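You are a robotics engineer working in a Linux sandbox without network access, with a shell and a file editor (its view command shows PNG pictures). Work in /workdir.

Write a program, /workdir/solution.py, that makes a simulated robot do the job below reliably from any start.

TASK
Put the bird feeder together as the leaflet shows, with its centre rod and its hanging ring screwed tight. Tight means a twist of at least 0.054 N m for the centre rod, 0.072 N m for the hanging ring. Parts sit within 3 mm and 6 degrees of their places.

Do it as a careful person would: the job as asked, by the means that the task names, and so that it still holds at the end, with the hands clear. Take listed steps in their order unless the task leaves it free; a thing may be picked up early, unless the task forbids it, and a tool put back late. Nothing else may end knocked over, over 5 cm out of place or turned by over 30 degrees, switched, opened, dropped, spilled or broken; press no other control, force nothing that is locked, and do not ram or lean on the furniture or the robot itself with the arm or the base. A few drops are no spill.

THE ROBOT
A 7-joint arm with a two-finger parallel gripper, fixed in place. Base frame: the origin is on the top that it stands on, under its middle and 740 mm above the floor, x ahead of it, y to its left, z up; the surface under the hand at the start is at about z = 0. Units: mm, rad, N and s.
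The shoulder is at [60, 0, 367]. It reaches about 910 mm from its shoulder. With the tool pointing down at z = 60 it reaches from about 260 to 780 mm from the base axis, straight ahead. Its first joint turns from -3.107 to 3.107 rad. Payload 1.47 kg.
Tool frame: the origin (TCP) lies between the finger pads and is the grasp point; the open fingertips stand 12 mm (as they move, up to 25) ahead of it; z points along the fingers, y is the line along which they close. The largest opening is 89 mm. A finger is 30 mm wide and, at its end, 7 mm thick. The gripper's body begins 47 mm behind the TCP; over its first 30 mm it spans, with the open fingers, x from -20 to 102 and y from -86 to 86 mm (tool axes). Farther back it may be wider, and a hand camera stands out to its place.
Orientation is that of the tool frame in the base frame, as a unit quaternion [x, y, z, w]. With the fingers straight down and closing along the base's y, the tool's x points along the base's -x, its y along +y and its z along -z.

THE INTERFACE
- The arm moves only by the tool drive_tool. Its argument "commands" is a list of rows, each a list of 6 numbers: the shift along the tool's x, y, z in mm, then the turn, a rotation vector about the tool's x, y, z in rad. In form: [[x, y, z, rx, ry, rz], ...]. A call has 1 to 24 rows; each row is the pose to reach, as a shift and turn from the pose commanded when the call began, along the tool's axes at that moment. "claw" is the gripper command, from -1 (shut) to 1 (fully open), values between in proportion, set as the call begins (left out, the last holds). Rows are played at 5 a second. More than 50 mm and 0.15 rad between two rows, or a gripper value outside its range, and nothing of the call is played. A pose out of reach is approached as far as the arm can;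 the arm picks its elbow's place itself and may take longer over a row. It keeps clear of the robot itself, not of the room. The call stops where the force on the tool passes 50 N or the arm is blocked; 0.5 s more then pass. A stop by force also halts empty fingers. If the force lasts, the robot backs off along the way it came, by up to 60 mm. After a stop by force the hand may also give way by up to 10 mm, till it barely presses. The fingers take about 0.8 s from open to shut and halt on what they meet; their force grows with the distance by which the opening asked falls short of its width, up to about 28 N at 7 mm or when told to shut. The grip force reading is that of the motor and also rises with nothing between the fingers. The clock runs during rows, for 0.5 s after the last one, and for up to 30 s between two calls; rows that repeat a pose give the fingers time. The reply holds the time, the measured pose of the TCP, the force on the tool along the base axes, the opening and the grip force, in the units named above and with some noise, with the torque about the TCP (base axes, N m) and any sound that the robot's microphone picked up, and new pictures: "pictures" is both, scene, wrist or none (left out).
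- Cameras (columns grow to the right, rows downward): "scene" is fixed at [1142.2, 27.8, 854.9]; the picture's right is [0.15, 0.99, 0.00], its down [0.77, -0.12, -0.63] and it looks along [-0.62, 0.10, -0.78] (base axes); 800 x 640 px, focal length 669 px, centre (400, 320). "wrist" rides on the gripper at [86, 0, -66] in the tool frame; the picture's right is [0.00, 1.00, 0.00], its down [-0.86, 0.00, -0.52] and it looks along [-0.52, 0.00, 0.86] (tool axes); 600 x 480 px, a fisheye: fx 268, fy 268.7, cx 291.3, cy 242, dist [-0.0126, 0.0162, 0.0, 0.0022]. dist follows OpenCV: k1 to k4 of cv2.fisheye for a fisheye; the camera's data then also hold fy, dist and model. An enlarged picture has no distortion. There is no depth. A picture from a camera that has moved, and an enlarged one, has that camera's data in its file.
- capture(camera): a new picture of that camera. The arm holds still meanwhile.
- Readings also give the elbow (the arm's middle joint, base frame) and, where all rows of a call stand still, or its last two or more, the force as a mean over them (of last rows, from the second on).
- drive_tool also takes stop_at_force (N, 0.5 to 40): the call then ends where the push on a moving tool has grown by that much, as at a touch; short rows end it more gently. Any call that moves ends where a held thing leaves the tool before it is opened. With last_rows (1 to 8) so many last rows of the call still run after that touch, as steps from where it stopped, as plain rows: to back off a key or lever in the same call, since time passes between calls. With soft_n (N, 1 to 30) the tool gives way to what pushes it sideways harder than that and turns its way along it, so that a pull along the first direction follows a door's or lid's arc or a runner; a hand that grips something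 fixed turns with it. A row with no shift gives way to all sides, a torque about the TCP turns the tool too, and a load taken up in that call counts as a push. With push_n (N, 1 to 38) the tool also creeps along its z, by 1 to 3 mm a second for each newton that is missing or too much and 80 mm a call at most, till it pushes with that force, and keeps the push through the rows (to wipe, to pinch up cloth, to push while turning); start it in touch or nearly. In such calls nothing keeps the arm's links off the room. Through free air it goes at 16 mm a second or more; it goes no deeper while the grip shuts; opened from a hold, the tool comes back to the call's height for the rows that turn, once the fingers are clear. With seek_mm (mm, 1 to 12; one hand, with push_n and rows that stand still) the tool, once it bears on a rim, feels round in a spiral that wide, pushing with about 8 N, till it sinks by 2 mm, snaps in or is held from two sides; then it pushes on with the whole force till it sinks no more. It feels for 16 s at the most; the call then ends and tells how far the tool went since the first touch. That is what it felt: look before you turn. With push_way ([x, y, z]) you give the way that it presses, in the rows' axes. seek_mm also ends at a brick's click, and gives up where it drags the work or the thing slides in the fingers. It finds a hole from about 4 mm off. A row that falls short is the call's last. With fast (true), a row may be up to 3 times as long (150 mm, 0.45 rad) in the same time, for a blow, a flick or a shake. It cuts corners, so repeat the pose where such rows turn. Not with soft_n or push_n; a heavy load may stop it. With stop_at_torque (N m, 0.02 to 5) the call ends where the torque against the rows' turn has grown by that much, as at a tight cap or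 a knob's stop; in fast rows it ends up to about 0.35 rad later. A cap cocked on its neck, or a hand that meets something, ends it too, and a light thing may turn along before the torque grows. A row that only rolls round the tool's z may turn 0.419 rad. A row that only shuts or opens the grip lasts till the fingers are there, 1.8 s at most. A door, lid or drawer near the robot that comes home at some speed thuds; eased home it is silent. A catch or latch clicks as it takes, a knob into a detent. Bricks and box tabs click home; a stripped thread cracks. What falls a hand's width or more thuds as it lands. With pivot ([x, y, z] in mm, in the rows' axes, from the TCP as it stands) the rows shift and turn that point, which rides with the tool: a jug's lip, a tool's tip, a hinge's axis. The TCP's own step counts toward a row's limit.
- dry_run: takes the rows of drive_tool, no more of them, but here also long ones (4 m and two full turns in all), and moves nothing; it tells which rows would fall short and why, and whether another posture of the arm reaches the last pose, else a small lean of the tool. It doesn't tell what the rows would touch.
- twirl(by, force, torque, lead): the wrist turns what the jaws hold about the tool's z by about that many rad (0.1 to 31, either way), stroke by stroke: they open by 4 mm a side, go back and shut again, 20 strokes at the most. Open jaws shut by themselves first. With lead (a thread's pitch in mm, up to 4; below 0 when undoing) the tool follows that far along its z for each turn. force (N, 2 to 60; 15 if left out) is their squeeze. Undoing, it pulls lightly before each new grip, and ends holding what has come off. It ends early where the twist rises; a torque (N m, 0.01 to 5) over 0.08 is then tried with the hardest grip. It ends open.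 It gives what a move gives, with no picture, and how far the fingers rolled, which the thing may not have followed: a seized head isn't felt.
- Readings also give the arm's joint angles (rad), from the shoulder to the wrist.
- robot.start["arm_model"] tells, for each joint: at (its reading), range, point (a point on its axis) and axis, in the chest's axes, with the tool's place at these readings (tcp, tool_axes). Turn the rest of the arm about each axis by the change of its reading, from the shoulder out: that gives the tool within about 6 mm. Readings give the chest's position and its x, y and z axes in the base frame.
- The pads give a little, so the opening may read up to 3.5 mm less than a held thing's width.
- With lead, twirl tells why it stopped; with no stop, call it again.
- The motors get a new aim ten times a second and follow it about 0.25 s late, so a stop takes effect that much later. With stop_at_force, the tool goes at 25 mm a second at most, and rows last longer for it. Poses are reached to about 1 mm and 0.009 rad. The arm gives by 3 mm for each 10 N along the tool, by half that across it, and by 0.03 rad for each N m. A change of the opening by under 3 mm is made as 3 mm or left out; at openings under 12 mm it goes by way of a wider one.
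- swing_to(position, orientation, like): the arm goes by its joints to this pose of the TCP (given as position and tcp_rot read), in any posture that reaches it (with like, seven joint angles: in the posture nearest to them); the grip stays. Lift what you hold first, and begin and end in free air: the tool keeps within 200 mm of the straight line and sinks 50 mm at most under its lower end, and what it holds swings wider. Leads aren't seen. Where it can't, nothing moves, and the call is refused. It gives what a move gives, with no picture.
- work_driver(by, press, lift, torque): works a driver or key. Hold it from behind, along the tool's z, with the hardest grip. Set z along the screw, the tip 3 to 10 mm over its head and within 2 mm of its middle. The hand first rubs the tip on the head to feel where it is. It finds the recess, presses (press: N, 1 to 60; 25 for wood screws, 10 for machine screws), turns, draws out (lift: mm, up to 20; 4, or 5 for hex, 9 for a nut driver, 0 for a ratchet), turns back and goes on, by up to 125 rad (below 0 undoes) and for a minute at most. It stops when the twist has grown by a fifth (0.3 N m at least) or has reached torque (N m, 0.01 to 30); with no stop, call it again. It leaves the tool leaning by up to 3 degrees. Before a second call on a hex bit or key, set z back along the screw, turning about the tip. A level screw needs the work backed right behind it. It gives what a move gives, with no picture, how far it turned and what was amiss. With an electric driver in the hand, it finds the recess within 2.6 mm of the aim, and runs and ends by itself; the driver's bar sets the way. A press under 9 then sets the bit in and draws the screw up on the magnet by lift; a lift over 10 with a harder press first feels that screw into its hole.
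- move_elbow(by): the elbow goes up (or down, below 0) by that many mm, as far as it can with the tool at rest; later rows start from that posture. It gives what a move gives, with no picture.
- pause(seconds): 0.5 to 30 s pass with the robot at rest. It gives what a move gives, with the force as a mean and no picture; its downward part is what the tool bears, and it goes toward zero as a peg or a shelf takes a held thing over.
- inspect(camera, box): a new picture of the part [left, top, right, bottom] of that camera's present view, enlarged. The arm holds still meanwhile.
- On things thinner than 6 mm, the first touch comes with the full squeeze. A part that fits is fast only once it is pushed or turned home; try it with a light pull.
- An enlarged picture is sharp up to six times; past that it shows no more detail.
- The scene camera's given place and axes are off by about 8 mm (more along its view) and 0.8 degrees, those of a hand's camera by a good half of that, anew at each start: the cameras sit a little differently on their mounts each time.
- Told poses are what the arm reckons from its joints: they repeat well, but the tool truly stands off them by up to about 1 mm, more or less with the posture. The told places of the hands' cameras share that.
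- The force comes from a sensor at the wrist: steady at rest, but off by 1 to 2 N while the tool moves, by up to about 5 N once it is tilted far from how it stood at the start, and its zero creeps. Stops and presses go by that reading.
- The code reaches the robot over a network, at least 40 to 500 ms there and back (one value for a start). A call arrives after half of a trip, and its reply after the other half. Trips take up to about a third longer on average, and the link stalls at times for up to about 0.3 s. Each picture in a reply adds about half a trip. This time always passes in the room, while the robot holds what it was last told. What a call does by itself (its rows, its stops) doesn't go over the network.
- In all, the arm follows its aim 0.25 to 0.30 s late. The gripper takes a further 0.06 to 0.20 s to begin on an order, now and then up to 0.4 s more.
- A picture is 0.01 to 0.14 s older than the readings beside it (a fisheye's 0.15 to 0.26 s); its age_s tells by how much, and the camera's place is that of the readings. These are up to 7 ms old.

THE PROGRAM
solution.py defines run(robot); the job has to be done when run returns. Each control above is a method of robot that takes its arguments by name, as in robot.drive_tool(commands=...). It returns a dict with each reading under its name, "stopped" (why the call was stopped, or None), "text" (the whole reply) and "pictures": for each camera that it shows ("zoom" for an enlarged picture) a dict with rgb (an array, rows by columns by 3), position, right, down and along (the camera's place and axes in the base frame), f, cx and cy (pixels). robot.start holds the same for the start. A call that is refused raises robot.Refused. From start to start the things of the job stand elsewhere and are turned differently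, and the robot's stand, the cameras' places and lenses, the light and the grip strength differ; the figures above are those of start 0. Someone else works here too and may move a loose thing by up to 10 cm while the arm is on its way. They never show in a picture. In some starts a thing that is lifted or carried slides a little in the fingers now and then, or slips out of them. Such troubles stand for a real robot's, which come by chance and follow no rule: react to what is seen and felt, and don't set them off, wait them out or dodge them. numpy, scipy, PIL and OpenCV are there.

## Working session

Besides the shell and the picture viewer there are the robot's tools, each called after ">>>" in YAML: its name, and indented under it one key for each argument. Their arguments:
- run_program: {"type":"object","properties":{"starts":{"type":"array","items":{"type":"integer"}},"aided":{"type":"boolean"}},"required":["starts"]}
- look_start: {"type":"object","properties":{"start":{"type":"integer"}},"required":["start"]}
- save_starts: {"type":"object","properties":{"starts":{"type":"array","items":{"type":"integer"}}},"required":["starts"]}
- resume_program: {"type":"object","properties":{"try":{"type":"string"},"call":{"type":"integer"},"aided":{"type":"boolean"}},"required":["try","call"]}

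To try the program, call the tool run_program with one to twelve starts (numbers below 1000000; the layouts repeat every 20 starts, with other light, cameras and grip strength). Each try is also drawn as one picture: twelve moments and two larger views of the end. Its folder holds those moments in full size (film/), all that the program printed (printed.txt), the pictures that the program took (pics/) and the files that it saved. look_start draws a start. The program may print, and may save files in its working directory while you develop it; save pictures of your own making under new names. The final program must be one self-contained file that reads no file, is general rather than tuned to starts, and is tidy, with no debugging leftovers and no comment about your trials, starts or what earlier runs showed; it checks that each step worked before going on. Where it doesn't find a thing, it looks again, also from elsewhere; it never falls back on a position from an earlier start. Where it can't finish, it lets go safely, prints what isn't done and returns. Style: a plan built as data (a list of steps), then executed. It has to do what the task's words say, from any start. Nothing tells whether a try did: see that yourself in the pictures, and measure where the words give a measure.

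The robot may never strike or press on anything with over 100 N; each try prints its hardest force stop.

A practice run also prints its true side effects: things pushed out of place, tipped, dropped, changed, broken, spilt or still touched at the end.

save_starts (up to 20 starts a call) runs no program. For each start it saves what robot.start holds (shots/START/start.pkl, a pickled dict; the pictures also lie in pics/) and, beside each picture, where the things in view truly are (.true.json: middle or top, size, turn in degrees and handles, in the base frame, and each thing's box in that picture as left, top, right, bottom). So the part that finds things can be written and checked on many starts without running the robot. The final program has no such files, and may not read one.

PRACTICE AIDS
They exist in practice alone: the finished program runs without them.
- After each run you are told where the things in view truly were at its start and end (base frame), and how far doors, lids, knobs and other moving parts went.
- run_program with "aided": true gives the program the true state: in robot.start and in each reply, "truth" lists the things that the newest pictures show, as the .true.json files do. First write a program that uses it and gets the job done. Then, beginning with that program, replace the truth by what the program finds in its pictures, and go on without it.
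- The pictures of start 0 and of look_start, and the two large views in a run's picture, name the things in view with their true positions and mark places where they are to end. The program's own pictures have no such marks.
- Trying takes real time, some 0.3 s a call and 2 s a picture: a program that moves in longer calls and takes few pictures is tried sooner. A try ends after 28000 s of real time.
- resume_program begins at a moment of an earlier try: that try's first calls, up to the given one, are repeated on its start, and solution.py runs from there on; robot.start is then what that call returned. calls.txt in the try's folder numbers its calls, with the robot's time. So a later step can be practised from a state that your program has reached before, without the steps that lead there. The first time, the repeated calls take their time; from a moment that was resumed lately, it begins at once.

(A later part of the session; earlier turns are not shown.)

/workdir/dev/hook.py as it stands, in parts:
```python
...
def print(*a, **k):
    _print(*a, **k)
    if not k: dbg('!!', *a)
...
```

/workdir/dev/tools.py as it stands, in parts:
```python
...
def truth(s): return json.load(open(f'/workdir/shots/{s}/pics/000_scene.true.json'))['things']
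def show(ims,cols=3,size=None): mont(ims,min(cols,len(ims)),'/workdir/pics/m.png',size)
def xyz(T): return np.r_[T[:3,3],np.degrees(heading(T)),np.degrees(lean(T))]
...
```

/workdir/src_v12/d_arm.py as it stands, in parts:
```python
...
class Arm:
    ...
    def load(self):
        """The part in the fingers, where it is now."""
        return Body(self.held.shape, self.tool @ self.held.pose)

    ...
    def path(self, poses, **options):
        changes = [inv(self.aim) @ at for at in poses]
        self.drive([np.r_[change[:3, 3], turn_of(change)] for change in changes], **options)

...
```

```bash
cd /workdir; cat > dev/m.py <<'E'
import sys,glob,cv2,numpy as np
run=sys.argv[1]; ims=[]; w=int(sys.argv[3]) if len(sys.argv)>3 else 5; s=1600//w
for i in eval('['+sys.argv[2]+']'):
    f=glob.glob('/workdir/runs/%s/pics/%03d_*.png'%(run,i))
    if not f: continue
    im=cv2.imread(f[0]); k=s/max(im.shape[:2]); im=cv2.resize(im,None,fx=k,fy=k,interpolation=cv2.INTER_AREA)
    im=(255*(im/255.)**.75).astype(np.uint8); o=np.zeros((s,s,3),np.uint8); o[:im.shape[0],:im.shape[1]]=im[:s,:s]
    cv2.putText(o,str(i),(4,18),0,.6,(0,255,255),2); ims.append(o)
while len(ims)%w: ims.append(ims[0]*0)
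cv2.imwrite('/workdir/pics/m.png',np.vstack([np.hstack(ims[i:i+w]) for i in range(0,len(ims),w)]))
E
python3 dev/m.py 037_start1011 "*range(335,447)" 7; diff -r src_v10 src_v11; cat dev/t7.py
```

```text
diff -r src_v10/b_shapes.py src_v11/b_shapes.py
281c281,282
<         *grips((0, 0, 50), 15.8, pitches=either(90), pad=(0, 5))], length=100),
---
>         *grips((0, 0, 50), 15.8, pitches=either(90), pad=(0, 5)),
>         *grips((0, 0, 62), 15.8, pitches=either(90), pad=(0, 2), cost=1)], length=100),
289c290,291
<         *grips((0, 0, 40), 80, rolls=either(90), pitches=(0, *either(15, 25, 35)), pad=(12.5, 0.75), cost=0.5)], length=80, wobble=0.089),
---
>         *grips((0, 0, 40), 80, rolls=either(90), pitches=(0, *either(15, 25, 35)), pad=(12.5, 0.75), cost=0.5),
>         *grips((0, 0, 76), 3, pitches=(0, *either(20, 33)), pad=(10, 3), cost=5)], length=80, wobble=0.089),
diff -r src_v10/c_vision.py src_v11/c_vision.py
71c71
<         """A copy in which a search passes over the bodies."""
---
>         """A copy in which a search passes over the bodies; of a clear one, only over its outline."""
80,81c80,82
<                     cv2.fillConvexPoly(view.open, hull, 0)
<                     cv2.polylines(view.open, [hull], True, 0, 2)
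---
>                     cv2.polylines(view.open, [hull], True, 0, 5 if body.shape.clear else 2)
>                     if not body.shape.clear:
>                         cv2.fillConvexPoly(view.open, hull, 0)
355a357,364
> 
> 
> def hunt_in_row(kind, views, rack):
>     """For each lean, the likeliest place of a part that has fallen among its holders and is still in line with them."""
>     middle = carry(rack, np.mean(HOLDERS[kind], 0)[:3, 3])
>     shifts = plane_grid((24, 130), 2.0).reshape(-1, 3) @ rack[:3, :3].T
>     for tilt in rad(either(*range(14, 80, 3))):
>         yield best_of([resting(kind, tilt, heading(rack), middle)], views, (), shifts, 2.0)
diff -r src_v10/d_arm.py src_v11/d_arm.py
4c4
< LINK_RADIUS = 58.0
---
> LINK_RADIUS, LINK_MARGIN = 58.0, 15.0
68a69,73
> def twisted(angles):
>     """Whether the elbow stands out to one side."""
>     return abs(angles[2]) > 0.35
> 
> 
110c115
<         if self.held and self.opening < 1.2:
---
>         if self.held and self.empty:
124a130,134
>     def empty(self):
>         """Whether the fingers have shut on nothing."""
>         return self.opening < 1.2
> 
>     @property
214a225,229
>     def unsink(self, body):
>         """Raises a body that was measured a little into what it lies on."""
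>         depth = max(self.floor_at(vertex) - vertex[2] for vertex in body.vertices)
>         body.pose = raised(body.pose, np.clip(depth, 0, 1.0))
> 
244,247c259,268
<     def links_clear(self, angles, margin):
<         links, need = self.joints.links(angles), LINK_RADIUS + margin
<         near = [body for body in self.others("stand") if norm(links - body.centre, axis=1).min() < body.shape.radius + need]
<         return min([links[:, 2].min()] + [body.distance(links).min() for body in near]) > need
---
>     def link_gaps(self, angles):
>         """How far the links keep from the table and from each thing that is near them."""
>         links, gaps = self.joints.links(angles), []
>         for body in self.others("stand"):
>             near = norm(links - body.centre, axis=1).min() < body.shape.radius + LINK_RADIUS + LINK_MARGIN
>             gaps.append(body.distance(links).min() if near else np.inf)
>         return np.array([links[:, 2].min(), *gaps]) - LINK_RADIUS
> 
>     def links_clear(self, angles, margin=LINK_MARGIN):
>         return (self.link_gaps(angles) > margin).all()
255,256c276,277
<     def free(self, tool, angles, opening, margin):
<         return self.links_clear(angles, min(margin, 15)) and self.hand_clear(tool, opening, margin)
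---
>     def free(self, tool, angles, opening, margin, link_margin=LINK_MARGIN):
>         return self.links_clear(angles, np.minimum(margin, link_margin)) and self.hand_clear(tool, opening, margin)
261c282,283
<         refused holds the poses that the robot would not swing to.
---
>         refused holds the poses that the robot would not swing to. From a twisted posture,
>         in which the links may start out too near a thing, it is enough that they get no nearer.
267c289,290
<         straight = abs(ends - angles).max() < (1.8 if sliding else 0.7) and (sliding or abs(angles[2]) < 0.35)
---
>         straight = abs(ends - angles).max() < (1.8 if sliding else 0.7) and (sliding or not twisted(angles))
>         link_margin = np.minimum(self.link_gaps(angles) - 1, LINK_MARGIN) if twisted(angles) else LINK_MARGIN
275c298
<             if not self.free(tool, now, self.arm.opening, margin):
---
>             if not self.free(tool, now, self.arm.opening, margin, link_margin):
322c345
<         if abs(arm.angles[2]) > 0.35 and not self.links_clear(arm.angles, 15):
---
>         if twisted(arm.angles) and not self.links_clear(arm.angles):
diff -r src_v10/e_sight.py src_v11/e_sight.py
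9a10
> ON_ITS_FOOT = (2, 2, 0.1, 0.04, 0.002, 0.04)
24a26,30
> def later_seats(step):
>     """The seats of the parts of the same kind that come later; a part may stand in one of them for a new grip."""
>     return [later.seat for later in PLAN[PLAN.index(step) + 1:] if kind_of(later.name) == kind_of(step.name)]
> 
> 
228c234
<         """How well a loose part shows, and the part: standing on the floor under it, or else leaning."""
---
>         """A loose part as the pictures show it: standing on the floor under it, or else leaning."""
240,241c246
<         best = max(fits, key=score)[1]
<         return self.shows(name, best, views), best
---
>         return max(fits, key=score)[1]
246a252,256
>     def at_rest(self, name, body, views):
>         """A loose part as a sighting, which counts for less if the part could not rest so."""
>         dbg("  loose %.2f" % self.shows(name, body, views), xyz(body.pose), self.space.steady(name, body))
>         return self.doubt(self.shows(name, body, views) * (1 if self.space.steady(name, body) else 0.6), body)
> 
248,250c258,260
<         """The best sighting of a part whose place isn't known. The holders come first, and what could not rest so last."""
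<         kind, bare = kind_of(name), [view.without(self.covers(name)) for view in views]
<         for holder in (self.things["rack"].pose @ holder for holder in HOLDERS.get(kind, ())):
---
>         """The best sighting of a part whose place isn't known: in a holder, standing, lying, or leaning in the rack."""
>         kind, rack, bare = kind_of(name), self.things["rack"], [view.without(self.covers(name)) for view in views]
>         for holder in (rack.pose @ holder for holder in HOLDERS.get(kind, ())):
258,260c268,272
<                         shown, body = self.fit_loose(name, body, bare, 9)
<                         dbg("  loose %.2f" % shown, xyz(body.pose), self.space.steady(name, body))
<                         best = max(best, self.doubt(shown * (1 if self.space.steady(name, body) else 0.6), body), key=score)
---
>                         best = max(best, self.at_rest(name, self.fit_loose(name, body, bare, 9), bare), key=score)
>         if SHAPES[kind].clear and best[0] < 0.8 and norm(rack.centre - middle) < reach:
>             for body in hunt_in_row(kind, bare, rack.pose):
>                 body = refine(body, views, ON_ITS_FOOT, self.covers(name), pose(body.pose[:3, 3], rack.pose[:3, :3]), (3, 2, 1.1, 0.7))
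>                 best = max(best, self.at_rest(name, body, bare), key=score)
265c277
<         """Looks for a part around a place, then all over the work: in its seat, in a holder or loose."""
---
>         """Looks for a part around a place, then all over the work: in a seat, in a holder or loose."""
274,276c286,289
<             seat = self.things["base"].pose @ step.seat
<             turns = np.arange(0, np.pi, 0.2) if name == "ring" else [0]
<             finds = [self.above(name, seat @ spin(angle), views, step.mouth - seat[2, 3]) for angle in turns]
---
>             base = self.things["base"].pose
>             seats = [step.seat @ spin(angle) for angle in (np.arange(0, np.pi, 0.2) if name == "ring" else [0])]
>             seats += [seat for seat in later_seats(step) if self.space.vacant(kind_of(name), base @ seat, name)]
>             finds = [self.above(name, base @ seat, views, step.mouth - seat[2, 3]) for seat in seats]
299c312,315
<         """Measures a part that lies or leans, from three sides and close by. A pose in which it could not rest counts less."""
---
>         """Measures a part that lies or leans, from three sides and close by.
> 
>         A pose in which it could not rest counts less, and one that a known part has doesn't count.
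>         """
303,304c319,321
<             seen = by_its_ends(self.fit_loose(name, guess, views, 8)[1], views, covers)
<             best = max(best, (support(seen, views, covers) - 0.15 * (not self.space.steady(name, seen)), seen), key=score)
---
>             seen = by_its_ends(self.fit_loose(name, guess, views, 8), views, covers)
>             if all(norm(seen.centre - other.centre) > 8 for other in covers if other.shape is seen.shape):
>                 best = max(best, (support(seen, views, covers) - 0.15 * (not self.space.steady(name, seen)), seen), key=score)
308a326
>         self.space.unsink(self.things[name])
diff -r src_v10/f_planner.py src_v11/f_planner.py
121c121
<         holders += [Place("base", later.seat, entry, step.play) for later in PLAN[PLAN.index(step) + 1:] if kind_of(later.name) == kind]
---
>         holders += [Place("base", seat, entry, step.play) for seat in later_seats(step)]
diff -r src_v10/g_job.py src_v11/g_job.py
59a60,62
>         if self.arm.empty:
>             self.back_off(grip)
>             raise Trouble("the fingers closed on nothing", self.sight.forget(name))
from tools import *
import time
# offline planning of a whole job on nominal places
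def nominal(s):
    T=truth(s); arm,sp=fake(s); job=Job(FakeRobot(s)); th=job.things
    g=lambda n:[t for t in T if t['name']==n]
    P=lambda t,z:pose((*t['centre'][:2],z),(0,0,rad(t['yaw'])))
    th['base']=Body(SHAPES['base'],P(g('feeder base')[0],0)); th['rack']=Body(SHAPES['rack'],P(g('grooved post')[0],0)); [th.__setitem__(f'{k} {n}',Body(SHAPES[k],th['rack'].pose@h)) for k,H in HOLDERS.items() for n,h in enumerate(H,1)]
    tr=P(g('copper roof')[0],0)@pose((-41,-61,0)); th['tray']=Body(SHAPES['tray'],tr)
    for kind,p in dict(frame=(-61,-83),roof=(41,61),cone=(71,-88),washer=(-84,19),ring=(-84,101.5)).items(): th[kind]=Body(SHAPES[kind],tr@pose((*p,4)))
    v=View(start(s)['pictures']['scene']); a=heading(th['rack'].pose); b=th['base'].pose; b=b@spin(np.round(wrap(a-heading(b))/(np.pi/2))*np.pi/2)
    th['leaflet']=search(Body(SHAPES['leaflet'],b@pose((0,200,0))),[v],130,.25,finest=3)
    out=job.arm.joints.bearing(b[:3,3]); th['base'].pose=b@spin(min(QUARTERS,key=lambda side:abs(wrap(heading(b)+side-out))))
    return job
def solve(job,step,quiet=False):
    out=[]
    for _ in range(4):
        t=time.time(); m=job.planner.choose(step)
        if m is None: return out+['NONE %.0fs'%(time.time()-t)]
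        job.things[step.name].pose=raised(job.planner.frame(m.place)@m.seat,-m.place.drop)
        out.append('%s/g%d%s'%('F' if m.place.final else m.place.guide or ('lie' if lean(m.seat)>.5 else 'spot'),KINDS[kind_of(step.name)].grips.index(m.grip),'(%.0fs)'%(time.time()-t) if time.time()-t>3 else ''))
        if job.is_home(step): return out
    return out+['LOOP']
if __name__=='__main__':
  for s in eval(sys.argv[1]):
    job=nominal(s); print('start',s,*['%s:%s'%(step.name,'>'.join(solve(job,step))) for step in PLAN],flush=True)
```

View /workdir/pics/m.png

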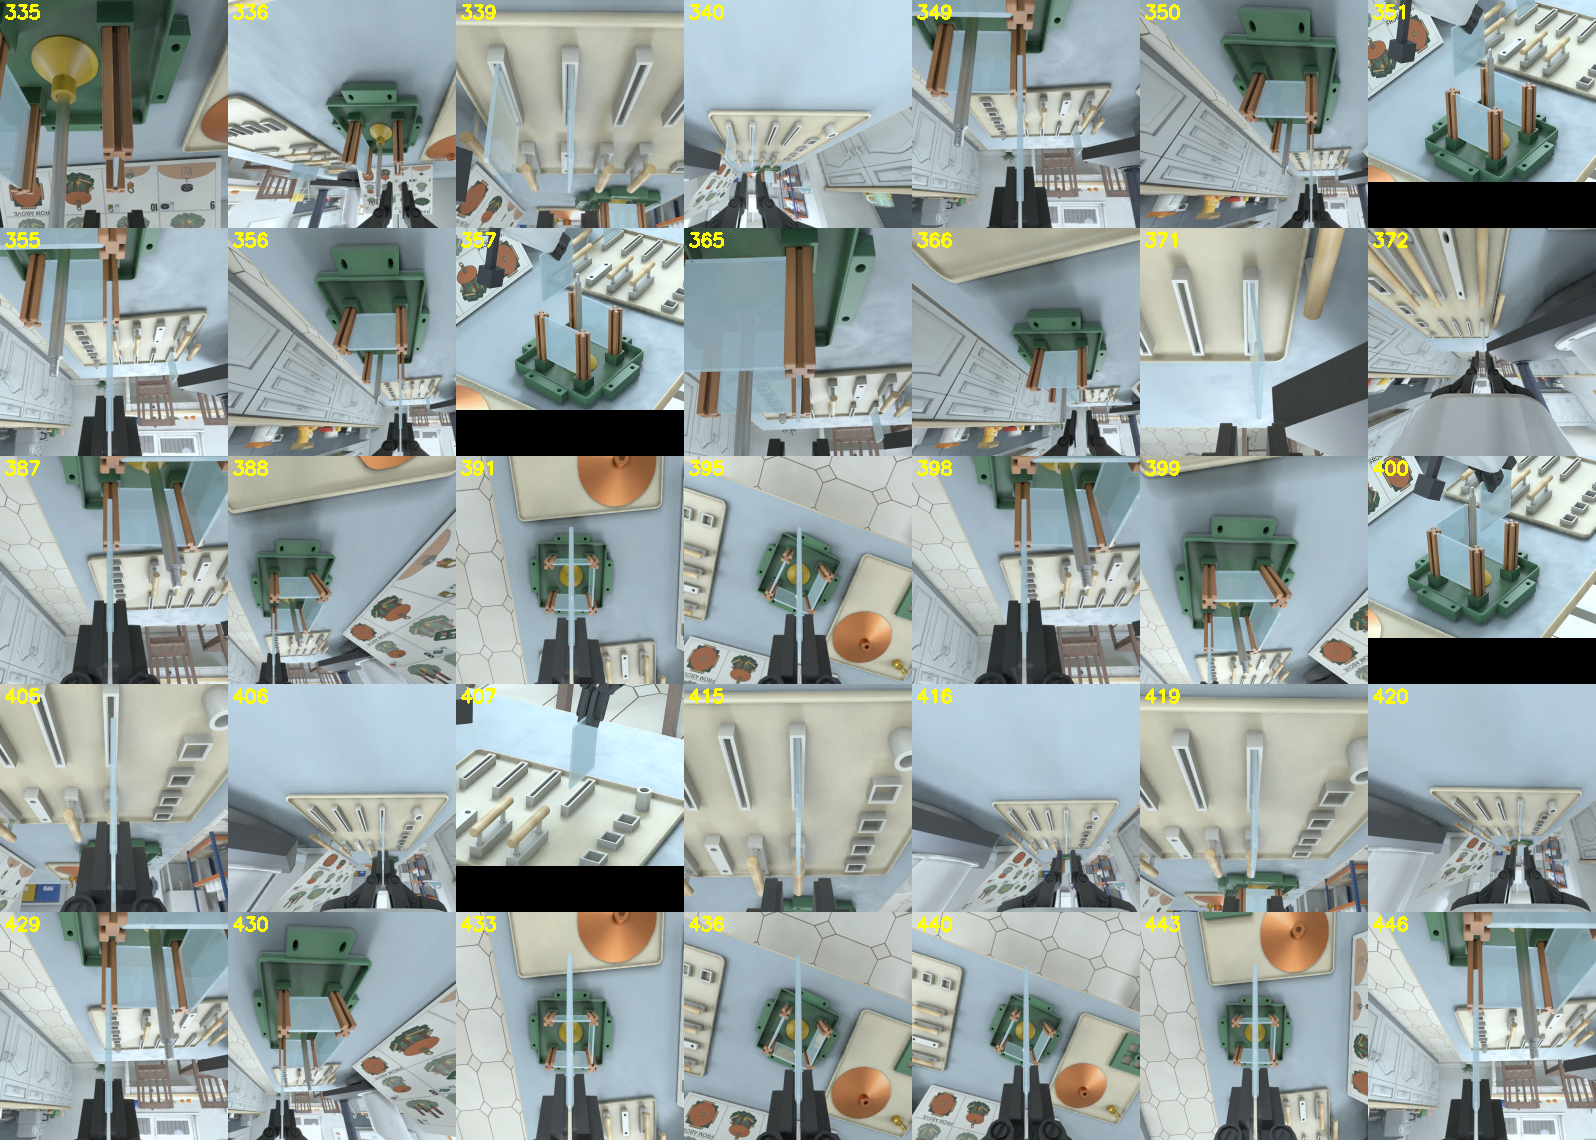

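```bash
cd /workdir; python3 dev/m.py 037_start1011 "300,326,351,357,400,447,365,366,309,310,335,336" 4; cd dev; python3 t7.py "[5,9,11,13]" 2>&1 | cut -c1-600
```

```text
start 5 rod 1:F/g3 cone:F/g8 post 1:F/g0 post 2:F/g0 post 3:F/g0 post 4:F/g1 pane 1:base/g6>F/g3 pane 2:F/g6 pane 3:F/g6 pane 4:F/g6 perch 1:F/g4 perch 2:F/g3 perch 3:F/g17 perch 4:F/g4 frame:F/g57 roof:F/g6 washer:F/g4 ring:F/g63
start 9 rod 1:F/g3 cone:F/g8 post 1:F/g0 post 2:F/g0 post 3:F/g0 post 4:F/g1 pane 1:base/g8>F/g3 pane 2:F/g6 pane 3:F/g6 pane 4:F/g6 perch 1:F/g4 perch 2:F/g3 perch 3:F/g17 perch 4:F/g4 frame:F/g57 roof:F/g6 washer:F/g4 ring:F/g63
start 11 rod 1:F/g0 cone:F/g8 post 1:F/g0 post 2:F/g0 post 3:F/g0 post 4:F/g0 pane 1:F/g3 pane 2:F/g3 pane 3:F/g3 pane 4:F/g3 perch 1:F/g6 perch 2:F/g3 perch 3:F/g19 perch 4:F/g6 frame:F/g12 roof:F/g0 washer:F/g1 ring:F/g0
Traceback (most recent call last):
  File "/workdir/dev/t7.py", line 26, in <module>
    job=nominal(s); print('start',s,*['%s:%s'%(step.name,'>'.join(solve(job,step))) for step in PLAN],flush=True)
  File "/workdir/dev/t7.py", line 5, in nominal
    T=truth(s); arm,sp=fake(s); job=Job(FakeRobot(s)); th=job.things
  File "/workdir/dev/tools.py", line 21, in truth
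    def truth(s): return json.load(open(f'/workdir/shots/{s}/pics/000_scene.true.json'))['things']
                                   ~~~~^^^^^^^^^^^^^^^^^^^^^^^^^^^^^^^^^^^^^^^^^^^^^^^^
FileNotFoundError: [Errno 2] No such file or directory: '/workdir/shots/13/pics/000_scene.true.json'
```

View /workdir/pics/m.png

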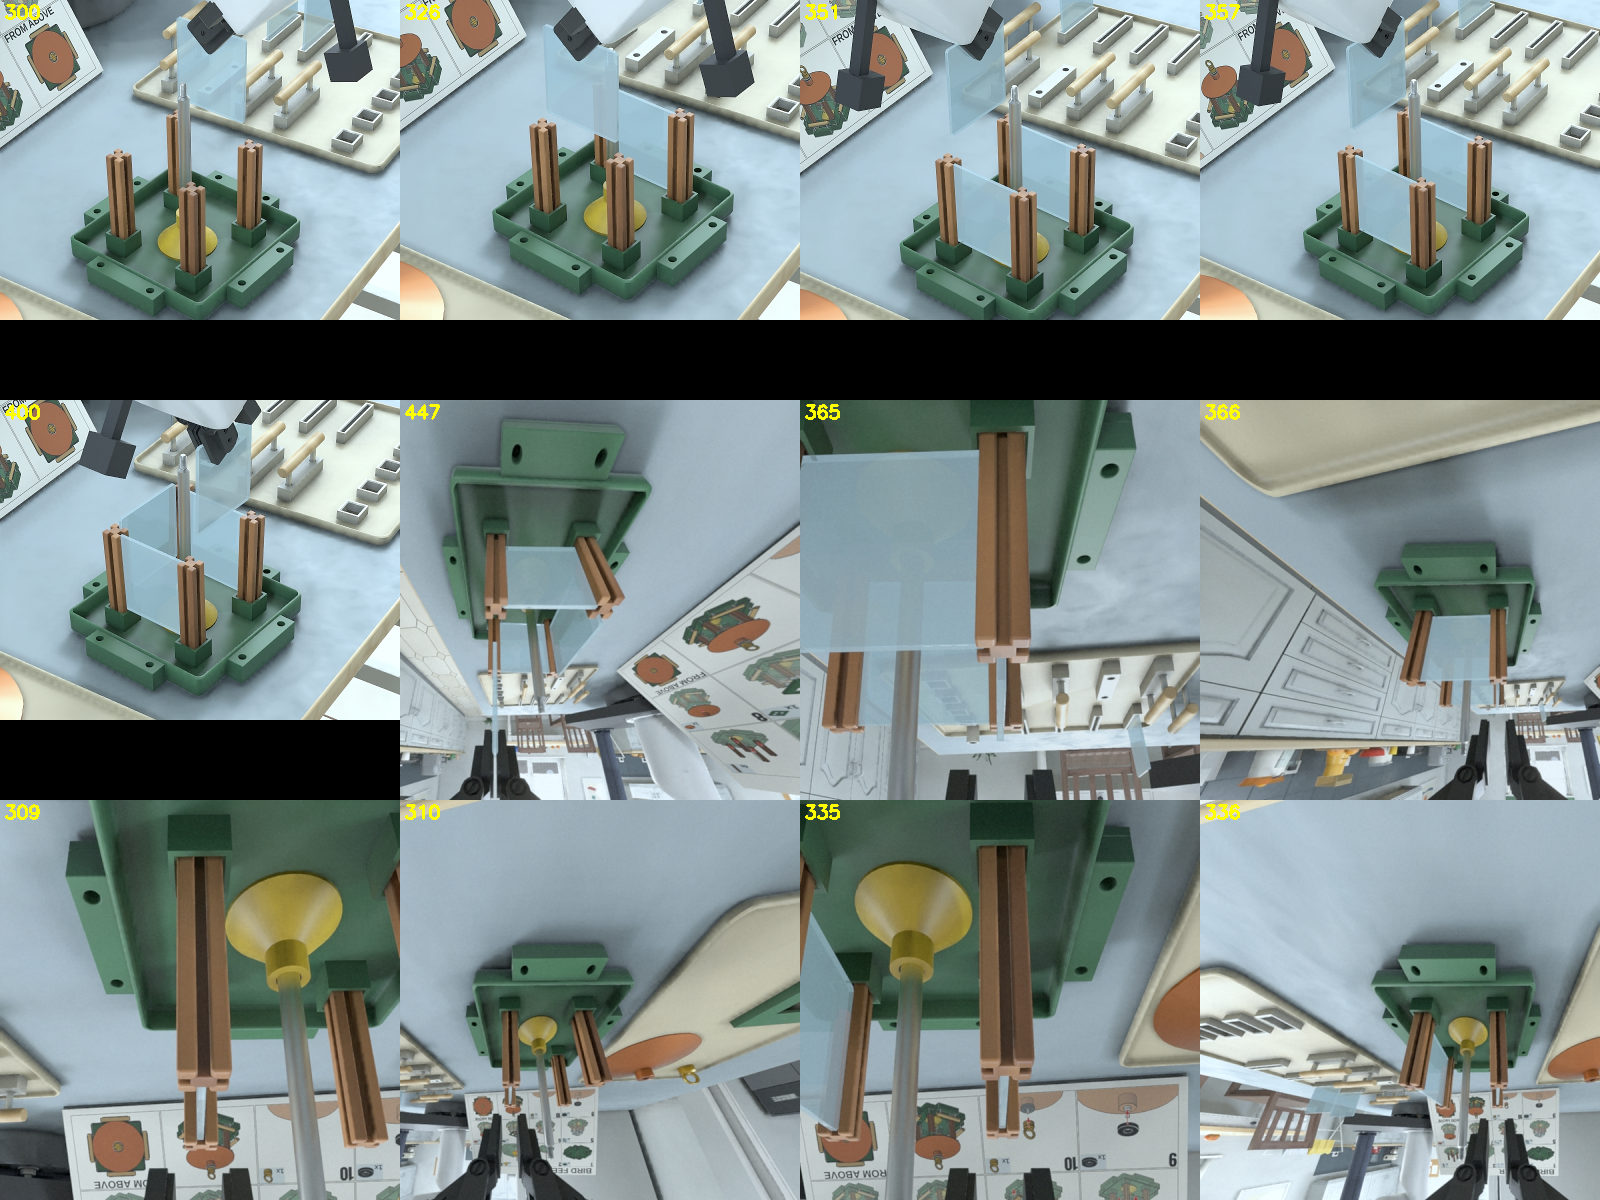

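```bash
cd /workdir; for r in 1005 1009; do python3 - <<E
import json,glob,os,numpy as np
out=[]
for f in sorted(glob.glob('runs/037_start$r/pics/*_zoom.json'),key=lambda f:int(os.path.basename(f).split('_')[0])):
    j=json.load(open(f)); i=int(os.path.basename(f).split('_')[0])
    if j['position'][2]>800 and j['position'][0]>1000: out.append(i)
print($r,out)
E
done; cat src/d_arm.py | sed -n 75,200p; sed -n 310,339p src/b_shapes.py
```

```text
1005 []
1009 []
    """The pose at a share of the straight way from start to goal."""
    return start @ pose(share * carry(inv(start), goal[:3, 3]), share * turn_of(inv(start) @ goal))


def distance(a, b):
    """How unlike two poses are, with a turn counted 100 mm out from its axis."""
    return apart(a, b) + 100 * norm(turn_of(inv(a) @ b))


def backed(tool, length):
    return tool @ pose((0, 0, -length))


class Arm:
    """Moves the arm, works the fingers and takes pictures.

    held is the part in the fingers, in the tool's frame; grasp is the opening at which they hold it.
    """

    def __init__(self, robot):
        self.robot = robot
        self.joints = Joints(robot.start)
        self.held = self.grasp = self.scene = None
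        self.read(robot.start)
        self.mount = inv(self.tool) @ told_pose(robot.start["pictures"]["wrist"])
        self.lens = View(robot.start["pictures"]["wrist"])
        self.tint = self.lens.tint

    def read(self, reply, way=()):
        """Takes in a reply. Rows count from the commanded pose, the aim: it is kept track of along their way."""
        self.tool = pose(reply["position"], Rotation.from_quat(reply["tcp_rot"]).as_matrix())
        if reply["stopped"]:
            way = [between(a, b, share) for a, b in zip(way, way[1:]) for share in np.linspace(0, 1, 21)]
            way = sorted(way, key=lambda at: -distance(at, self.tool))
        close = way and distance(way[-1], self.tool) < 6
        self.aim = between(way[-1], self.tool, 0.15) if close else self.tool
        self.angles = np.array(reply["joint angles"])
        self.opening = reply["finger_gap"]
        self.force, self.moment = np.array(reply["ft_force"]), np.array(reply["moment"])
        self.stopped = reply["stopped"]
        if self.held and self.empty:
            self.held, place = None, self.load.centre
            raise Trouble("the part slipped out of the fingers", place)
        if self.held and self.opening < self.grasp - 2.5:
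            fingers, load = Body(hand_shape(round(self.opening + 2)), self.tool), self.load
            slides = (slide for slide in range(40) if gap_between(fingers, Body(load.shape, raised(load.pose, -slide)), 1) > 0)
            self.hold(load.shape, raised(load.pose, -next(slides, 0)))
            raise Trouble("the part has slid in the fingers")
        return reply

    def hold(self, shape, place):
        """Notes that the fingers hold a part, which is now at a pose."""
        self.held, self.grasp = Body(shape, inv(self.tool) @ place), self.opening

    @property
    def empty(self):
        """Whether the fingers have shut on nothing."""
        return self.opening < 1.2

    @property
    def hand(self):
        return Body(hand_shape(round(self.opening)), self.tool)

    @property
    def load(self):
        """The part in the fingers, where it is now."""
        return Body(self.held.shape, self.tool @ self.held.pose)

    def drive(self, rows, **options):
        rows = [[float(value) for value in row] for row in rows]
        way = [self.aim] + [self.aim @ pose(row[:3], row[3:]) for row in rows]
        return self.read(self.robot.drive_tool(commands=rows, **options), way)

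    def line(self, goal, stride=35.0, rest=1, **options):
        """Goes straight to a pose; tells whether it got there without a stop."""
        while True:
            change = inv(self.aim) @ goal
            row = np.r_[change[:3, 3], turn_of(change)]
            count = int(max(norm(row[:3]) / stride, norm(row[3:]) / 0.13)) + 1
            shares = np.minimum(np.arange(1, count + rest + 1) / count, 1)[:24]
            self.drive(np.outer(shares, row), **options)
            if self.stopped or shares[-1] == 1:
                return not self.stopped

    def path(self, poses, **options):
        changes = [inv(self.aim) @ at for at in poses]
        self.drive([np.r_[change[:3, 3], turn_of(change)] for change in changes], **options)

    def roll(self, angle, position, stride, **options):
        """Turns the tool about its own z at a position close by, and rests."""
        count = int(abs(angle) / stride) + 1
        shares = np.minimum(np.arange(count + 3) / count, 1)
        self.drive([np.r_[carry(inv(self.aim), position), 0, 0, share * angle] for share in shares], **options)

    def rest(self):
        """Lets the arm come to rest, so that its readings hold for a picture."""
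        self.drive([np.zeros(6)])

    def swing(self, goal, angles):
        orientation = Rotation.from_matrix(goal[:3, :3]).as_quat()
        self.read(self.robot.swing_to(position=goal[:3, 3].tolist(), orientation=orientation.tolist(), like=angles.tolist()), [goal])

    def lift_elbow(self):
        self.read(self.robot.move_elbow(by=250))

    def fingers(self, opening):
        self.drive([np.zeros(6)] * 2, claw=float(np.clip(2 * opening / WIDEST - 1, -1, 1)))

    def enlarge(self, camera, lens, local, margin):
        """A camera's picture, enlarged around some points that are given in its own frame."""
        pixels = lens.pixels(local)
        half = np.clip(np.ptp(pixels, axis=0).max() / 2 + margin * lens.focal[0] / norm(local.mean(0)), 30, 190)
        middle = np.clip((pixels.min(0) + pixels.max(0)) / 2, half, lens.size - half)
        box = np.r_[middle - half, middle + half].astype(int).tolist()
        return self.robot.inspect(camera=camera, box=box)["pictures"]["zoom"]

    def view(self, picture):
        """A picture that the hand camera has just taken."""
        return View(picture, self.tool, self.mount, [Body(hand_shape(round(self.opening), False), self.tool)], self.tint)

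    def look(self, points, margin):
        """The hand camera's view of some points."""
        return self.view(self.enlarge("wrist", self.lens, carry(inv(self.tool @ self.mount), points), margin))

    def watch(self, points, margin):
        """The fixed camera's view of some points."""
@dataclass(eq=False)
class Step:
    """A part goes to its seat in the base's frame, down through a mouth at that height.

    From as high as play over its seat, it slides home by itself. The last mm of the way,
    as many as thread says, are screwed; twist is the least that counts as tight.
    """
    name: str
    seat: np.ndarray
    mouth: float
    play: float = PLAY
    thread: float = 0.0
    twist: float = 0.0


def on_each_side(kind, seat, mouth, play):
    return [Step(f"{kind} {k}", spin(QUARTERS[side]) @ seat, mouth, play) for k, side in enumerate((0, 2, 1, 3), 1)]


PLAN = [
    Step("rod 1", pose((0, 0, ROD_FOOT)), STUD_TOP, thread=4, twist=0.054),
    Step("cone", pose((0, 0, BASE_FLOOR)), ROD_TOP, play=14),
    *on_each_side("post", pose((SOCKET, SOCKET, BASE_FLOOR)), SOCKET_TOP, play=6),
    *on_each_side("pane", pose((0, SOCKET, SOCKET_TOP)), BASE_FLOOR + 100, play=14),
    *on_each_side("perch", pose((0, LEDGE, 8)), LEDGE_TOP, play=5),
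    Step("frame", pose((0, 0, 101)), ROD_TOP, play=3),
    Step("roof", pose((0, 0, 116)), ROD_TOP, play=8),
    Step("washer", pose((0, 0, 156)), ROD_TOP, play=5),
    Step("ring", pose((0, 0, 163)), ROD_TOP, thread=7, twist=0.072),
]
```

```bash
cd /workdir; cat runs/037_start1005/pics/351_zoom.json 2>/dev/null | head -c 600; for r in 1005 1009; do python3 - <<E
import json,glob,os,numpy as np
from PIL import Image
out=[]
for f in sorted(glob.glob('runs/037_start$r/pics/*_zoom.png'),key=lambda f:int(os.path.basename(f).split('_')[0])):
    i=int(os.path.basename(f).split('_')[0]); s=Image.open(f).size
    out.append(str(i)+('s' if s[0]!=s[1] else ''))
print($r,' '.join(out[15:170]))
E
done; cat runs/037_start1011/pics/351_zoom.json; sed -n 330,366p runs/037_start1011/calls.txt | tr '\n' ';'
```

```text
1005 69 121 122 127 136 137 138s 151 152 157 164 165 167s 175 176 179 187 188 189s 197 198 201 210 211 212s 220 221 225 234 235 236s 243 244 249 250 257 258 259s 268 269 274 275 284 285 286s 295 296 300 303 307 310 314 317 321 324 329 330 337 338 339s 348 349 352 353 360 361 362s 371 372 375 376 385 386 387s 410 411 415 416 424 425 426s 435 436 440 441 444 447 456 457 460 463 470 471 476 479 482 483 487 490 493 494 498 501 505 506 510 513 516 517 521 524 527 528 532 536 539 540 544 547 550 551 555 558 561 562 567 570 573 574 578 581 584 585 589 592 595 596 601 604 607 608 612 615 618 619 623 626 629 630 635 638 641 642 646 649
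1009 70 123 124 129 138 139 140s 153 154 157 165 166 167s 175 176 180 187 188 189s 197 198 202 210 211 212s 220 221 226 234 235 236s 244 245 249 250 259 260 261s 265 266 267s 303 304 305s 308 309 310s 321 322 325 326 334 335 336s 345 346 349 350 359 360 361s 369 370 374 375 382 383 384s 393 394 398 399 402 405 414 415 418 421 429 430 433 436 439 442 445 446 449 453 456 459 462 463 466 469 472 476 479 480 483 486 489 492 495 496 499 503 506 509 512 513 516 519 522 525 529 530 533 536 539 542 545 546 549 552 556 557 560 563 566 569 572 573 576 579 582 586 589 590 593 596 599 602 605 606 609 612 616 619 622 623 626 629 632 635 638
{"position": [1352.5, -94.8, 647.0], "right": [0.2167, 0.9762, 0.0], "down": [0.5647, -0.1253, -0.8157], "along": [-0.7964, 0.1767, -0.5784], "f": 2322.1, "cx": 479.2, "cy": 394.3, "age_s": 0.107}330 715.7 s drive_tool;331 717.3 s drive_tool;332 719.3 s drive_tool;333 720.4 s drive_tool;334 721.4 s drive_tool;335 722.4 s drive_tool;336 723.4 s drive_tool;337 724.4 s drive_tool;338 725.5 s drive_tool;339 726.5 s drive_tool;340 727.5 s drive_tool;341 731.0 s swing_to;342 732.8 s drive_tool;343 733.1 s inspect;344 733.5 s inspect;345 738.3 s drive_tool;346 739.3 s drive_tool;347 739.6 s inspect;348 743.3 s swing_to;349 744.3 s drive_tool;350 744.6 s inspect;351 752.5 s swing_to;352 753.5 s drive_tool;353 753.7 s inspect;354 754.2 s inspect;355 757.5 s inspect;356 761.9 s drive_tool;357 764.6 s swing_to;358 766.0 s drive_tool;359 767.1 s drive_tool;360 767.4 s inspect;361 767.9 s inspect;362 769.8 s inspect;363 774.2 s drive_tool;364 779.8 s drive_tool;365 781.2 s drive_tool;366 782.6 s drive_tool;
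```

```bash
cd /workdir; python3 dev/m.py 037_start1009 "261,267,305,310,321,336,345,361,369,384,393,394" 4; cp pics/m.png pics/m2.png; python3 dev/m.py 037_start1005 "259,268,286,295,339,348,362,371,387,410,426,435" 4
```

```text
(no output)
```

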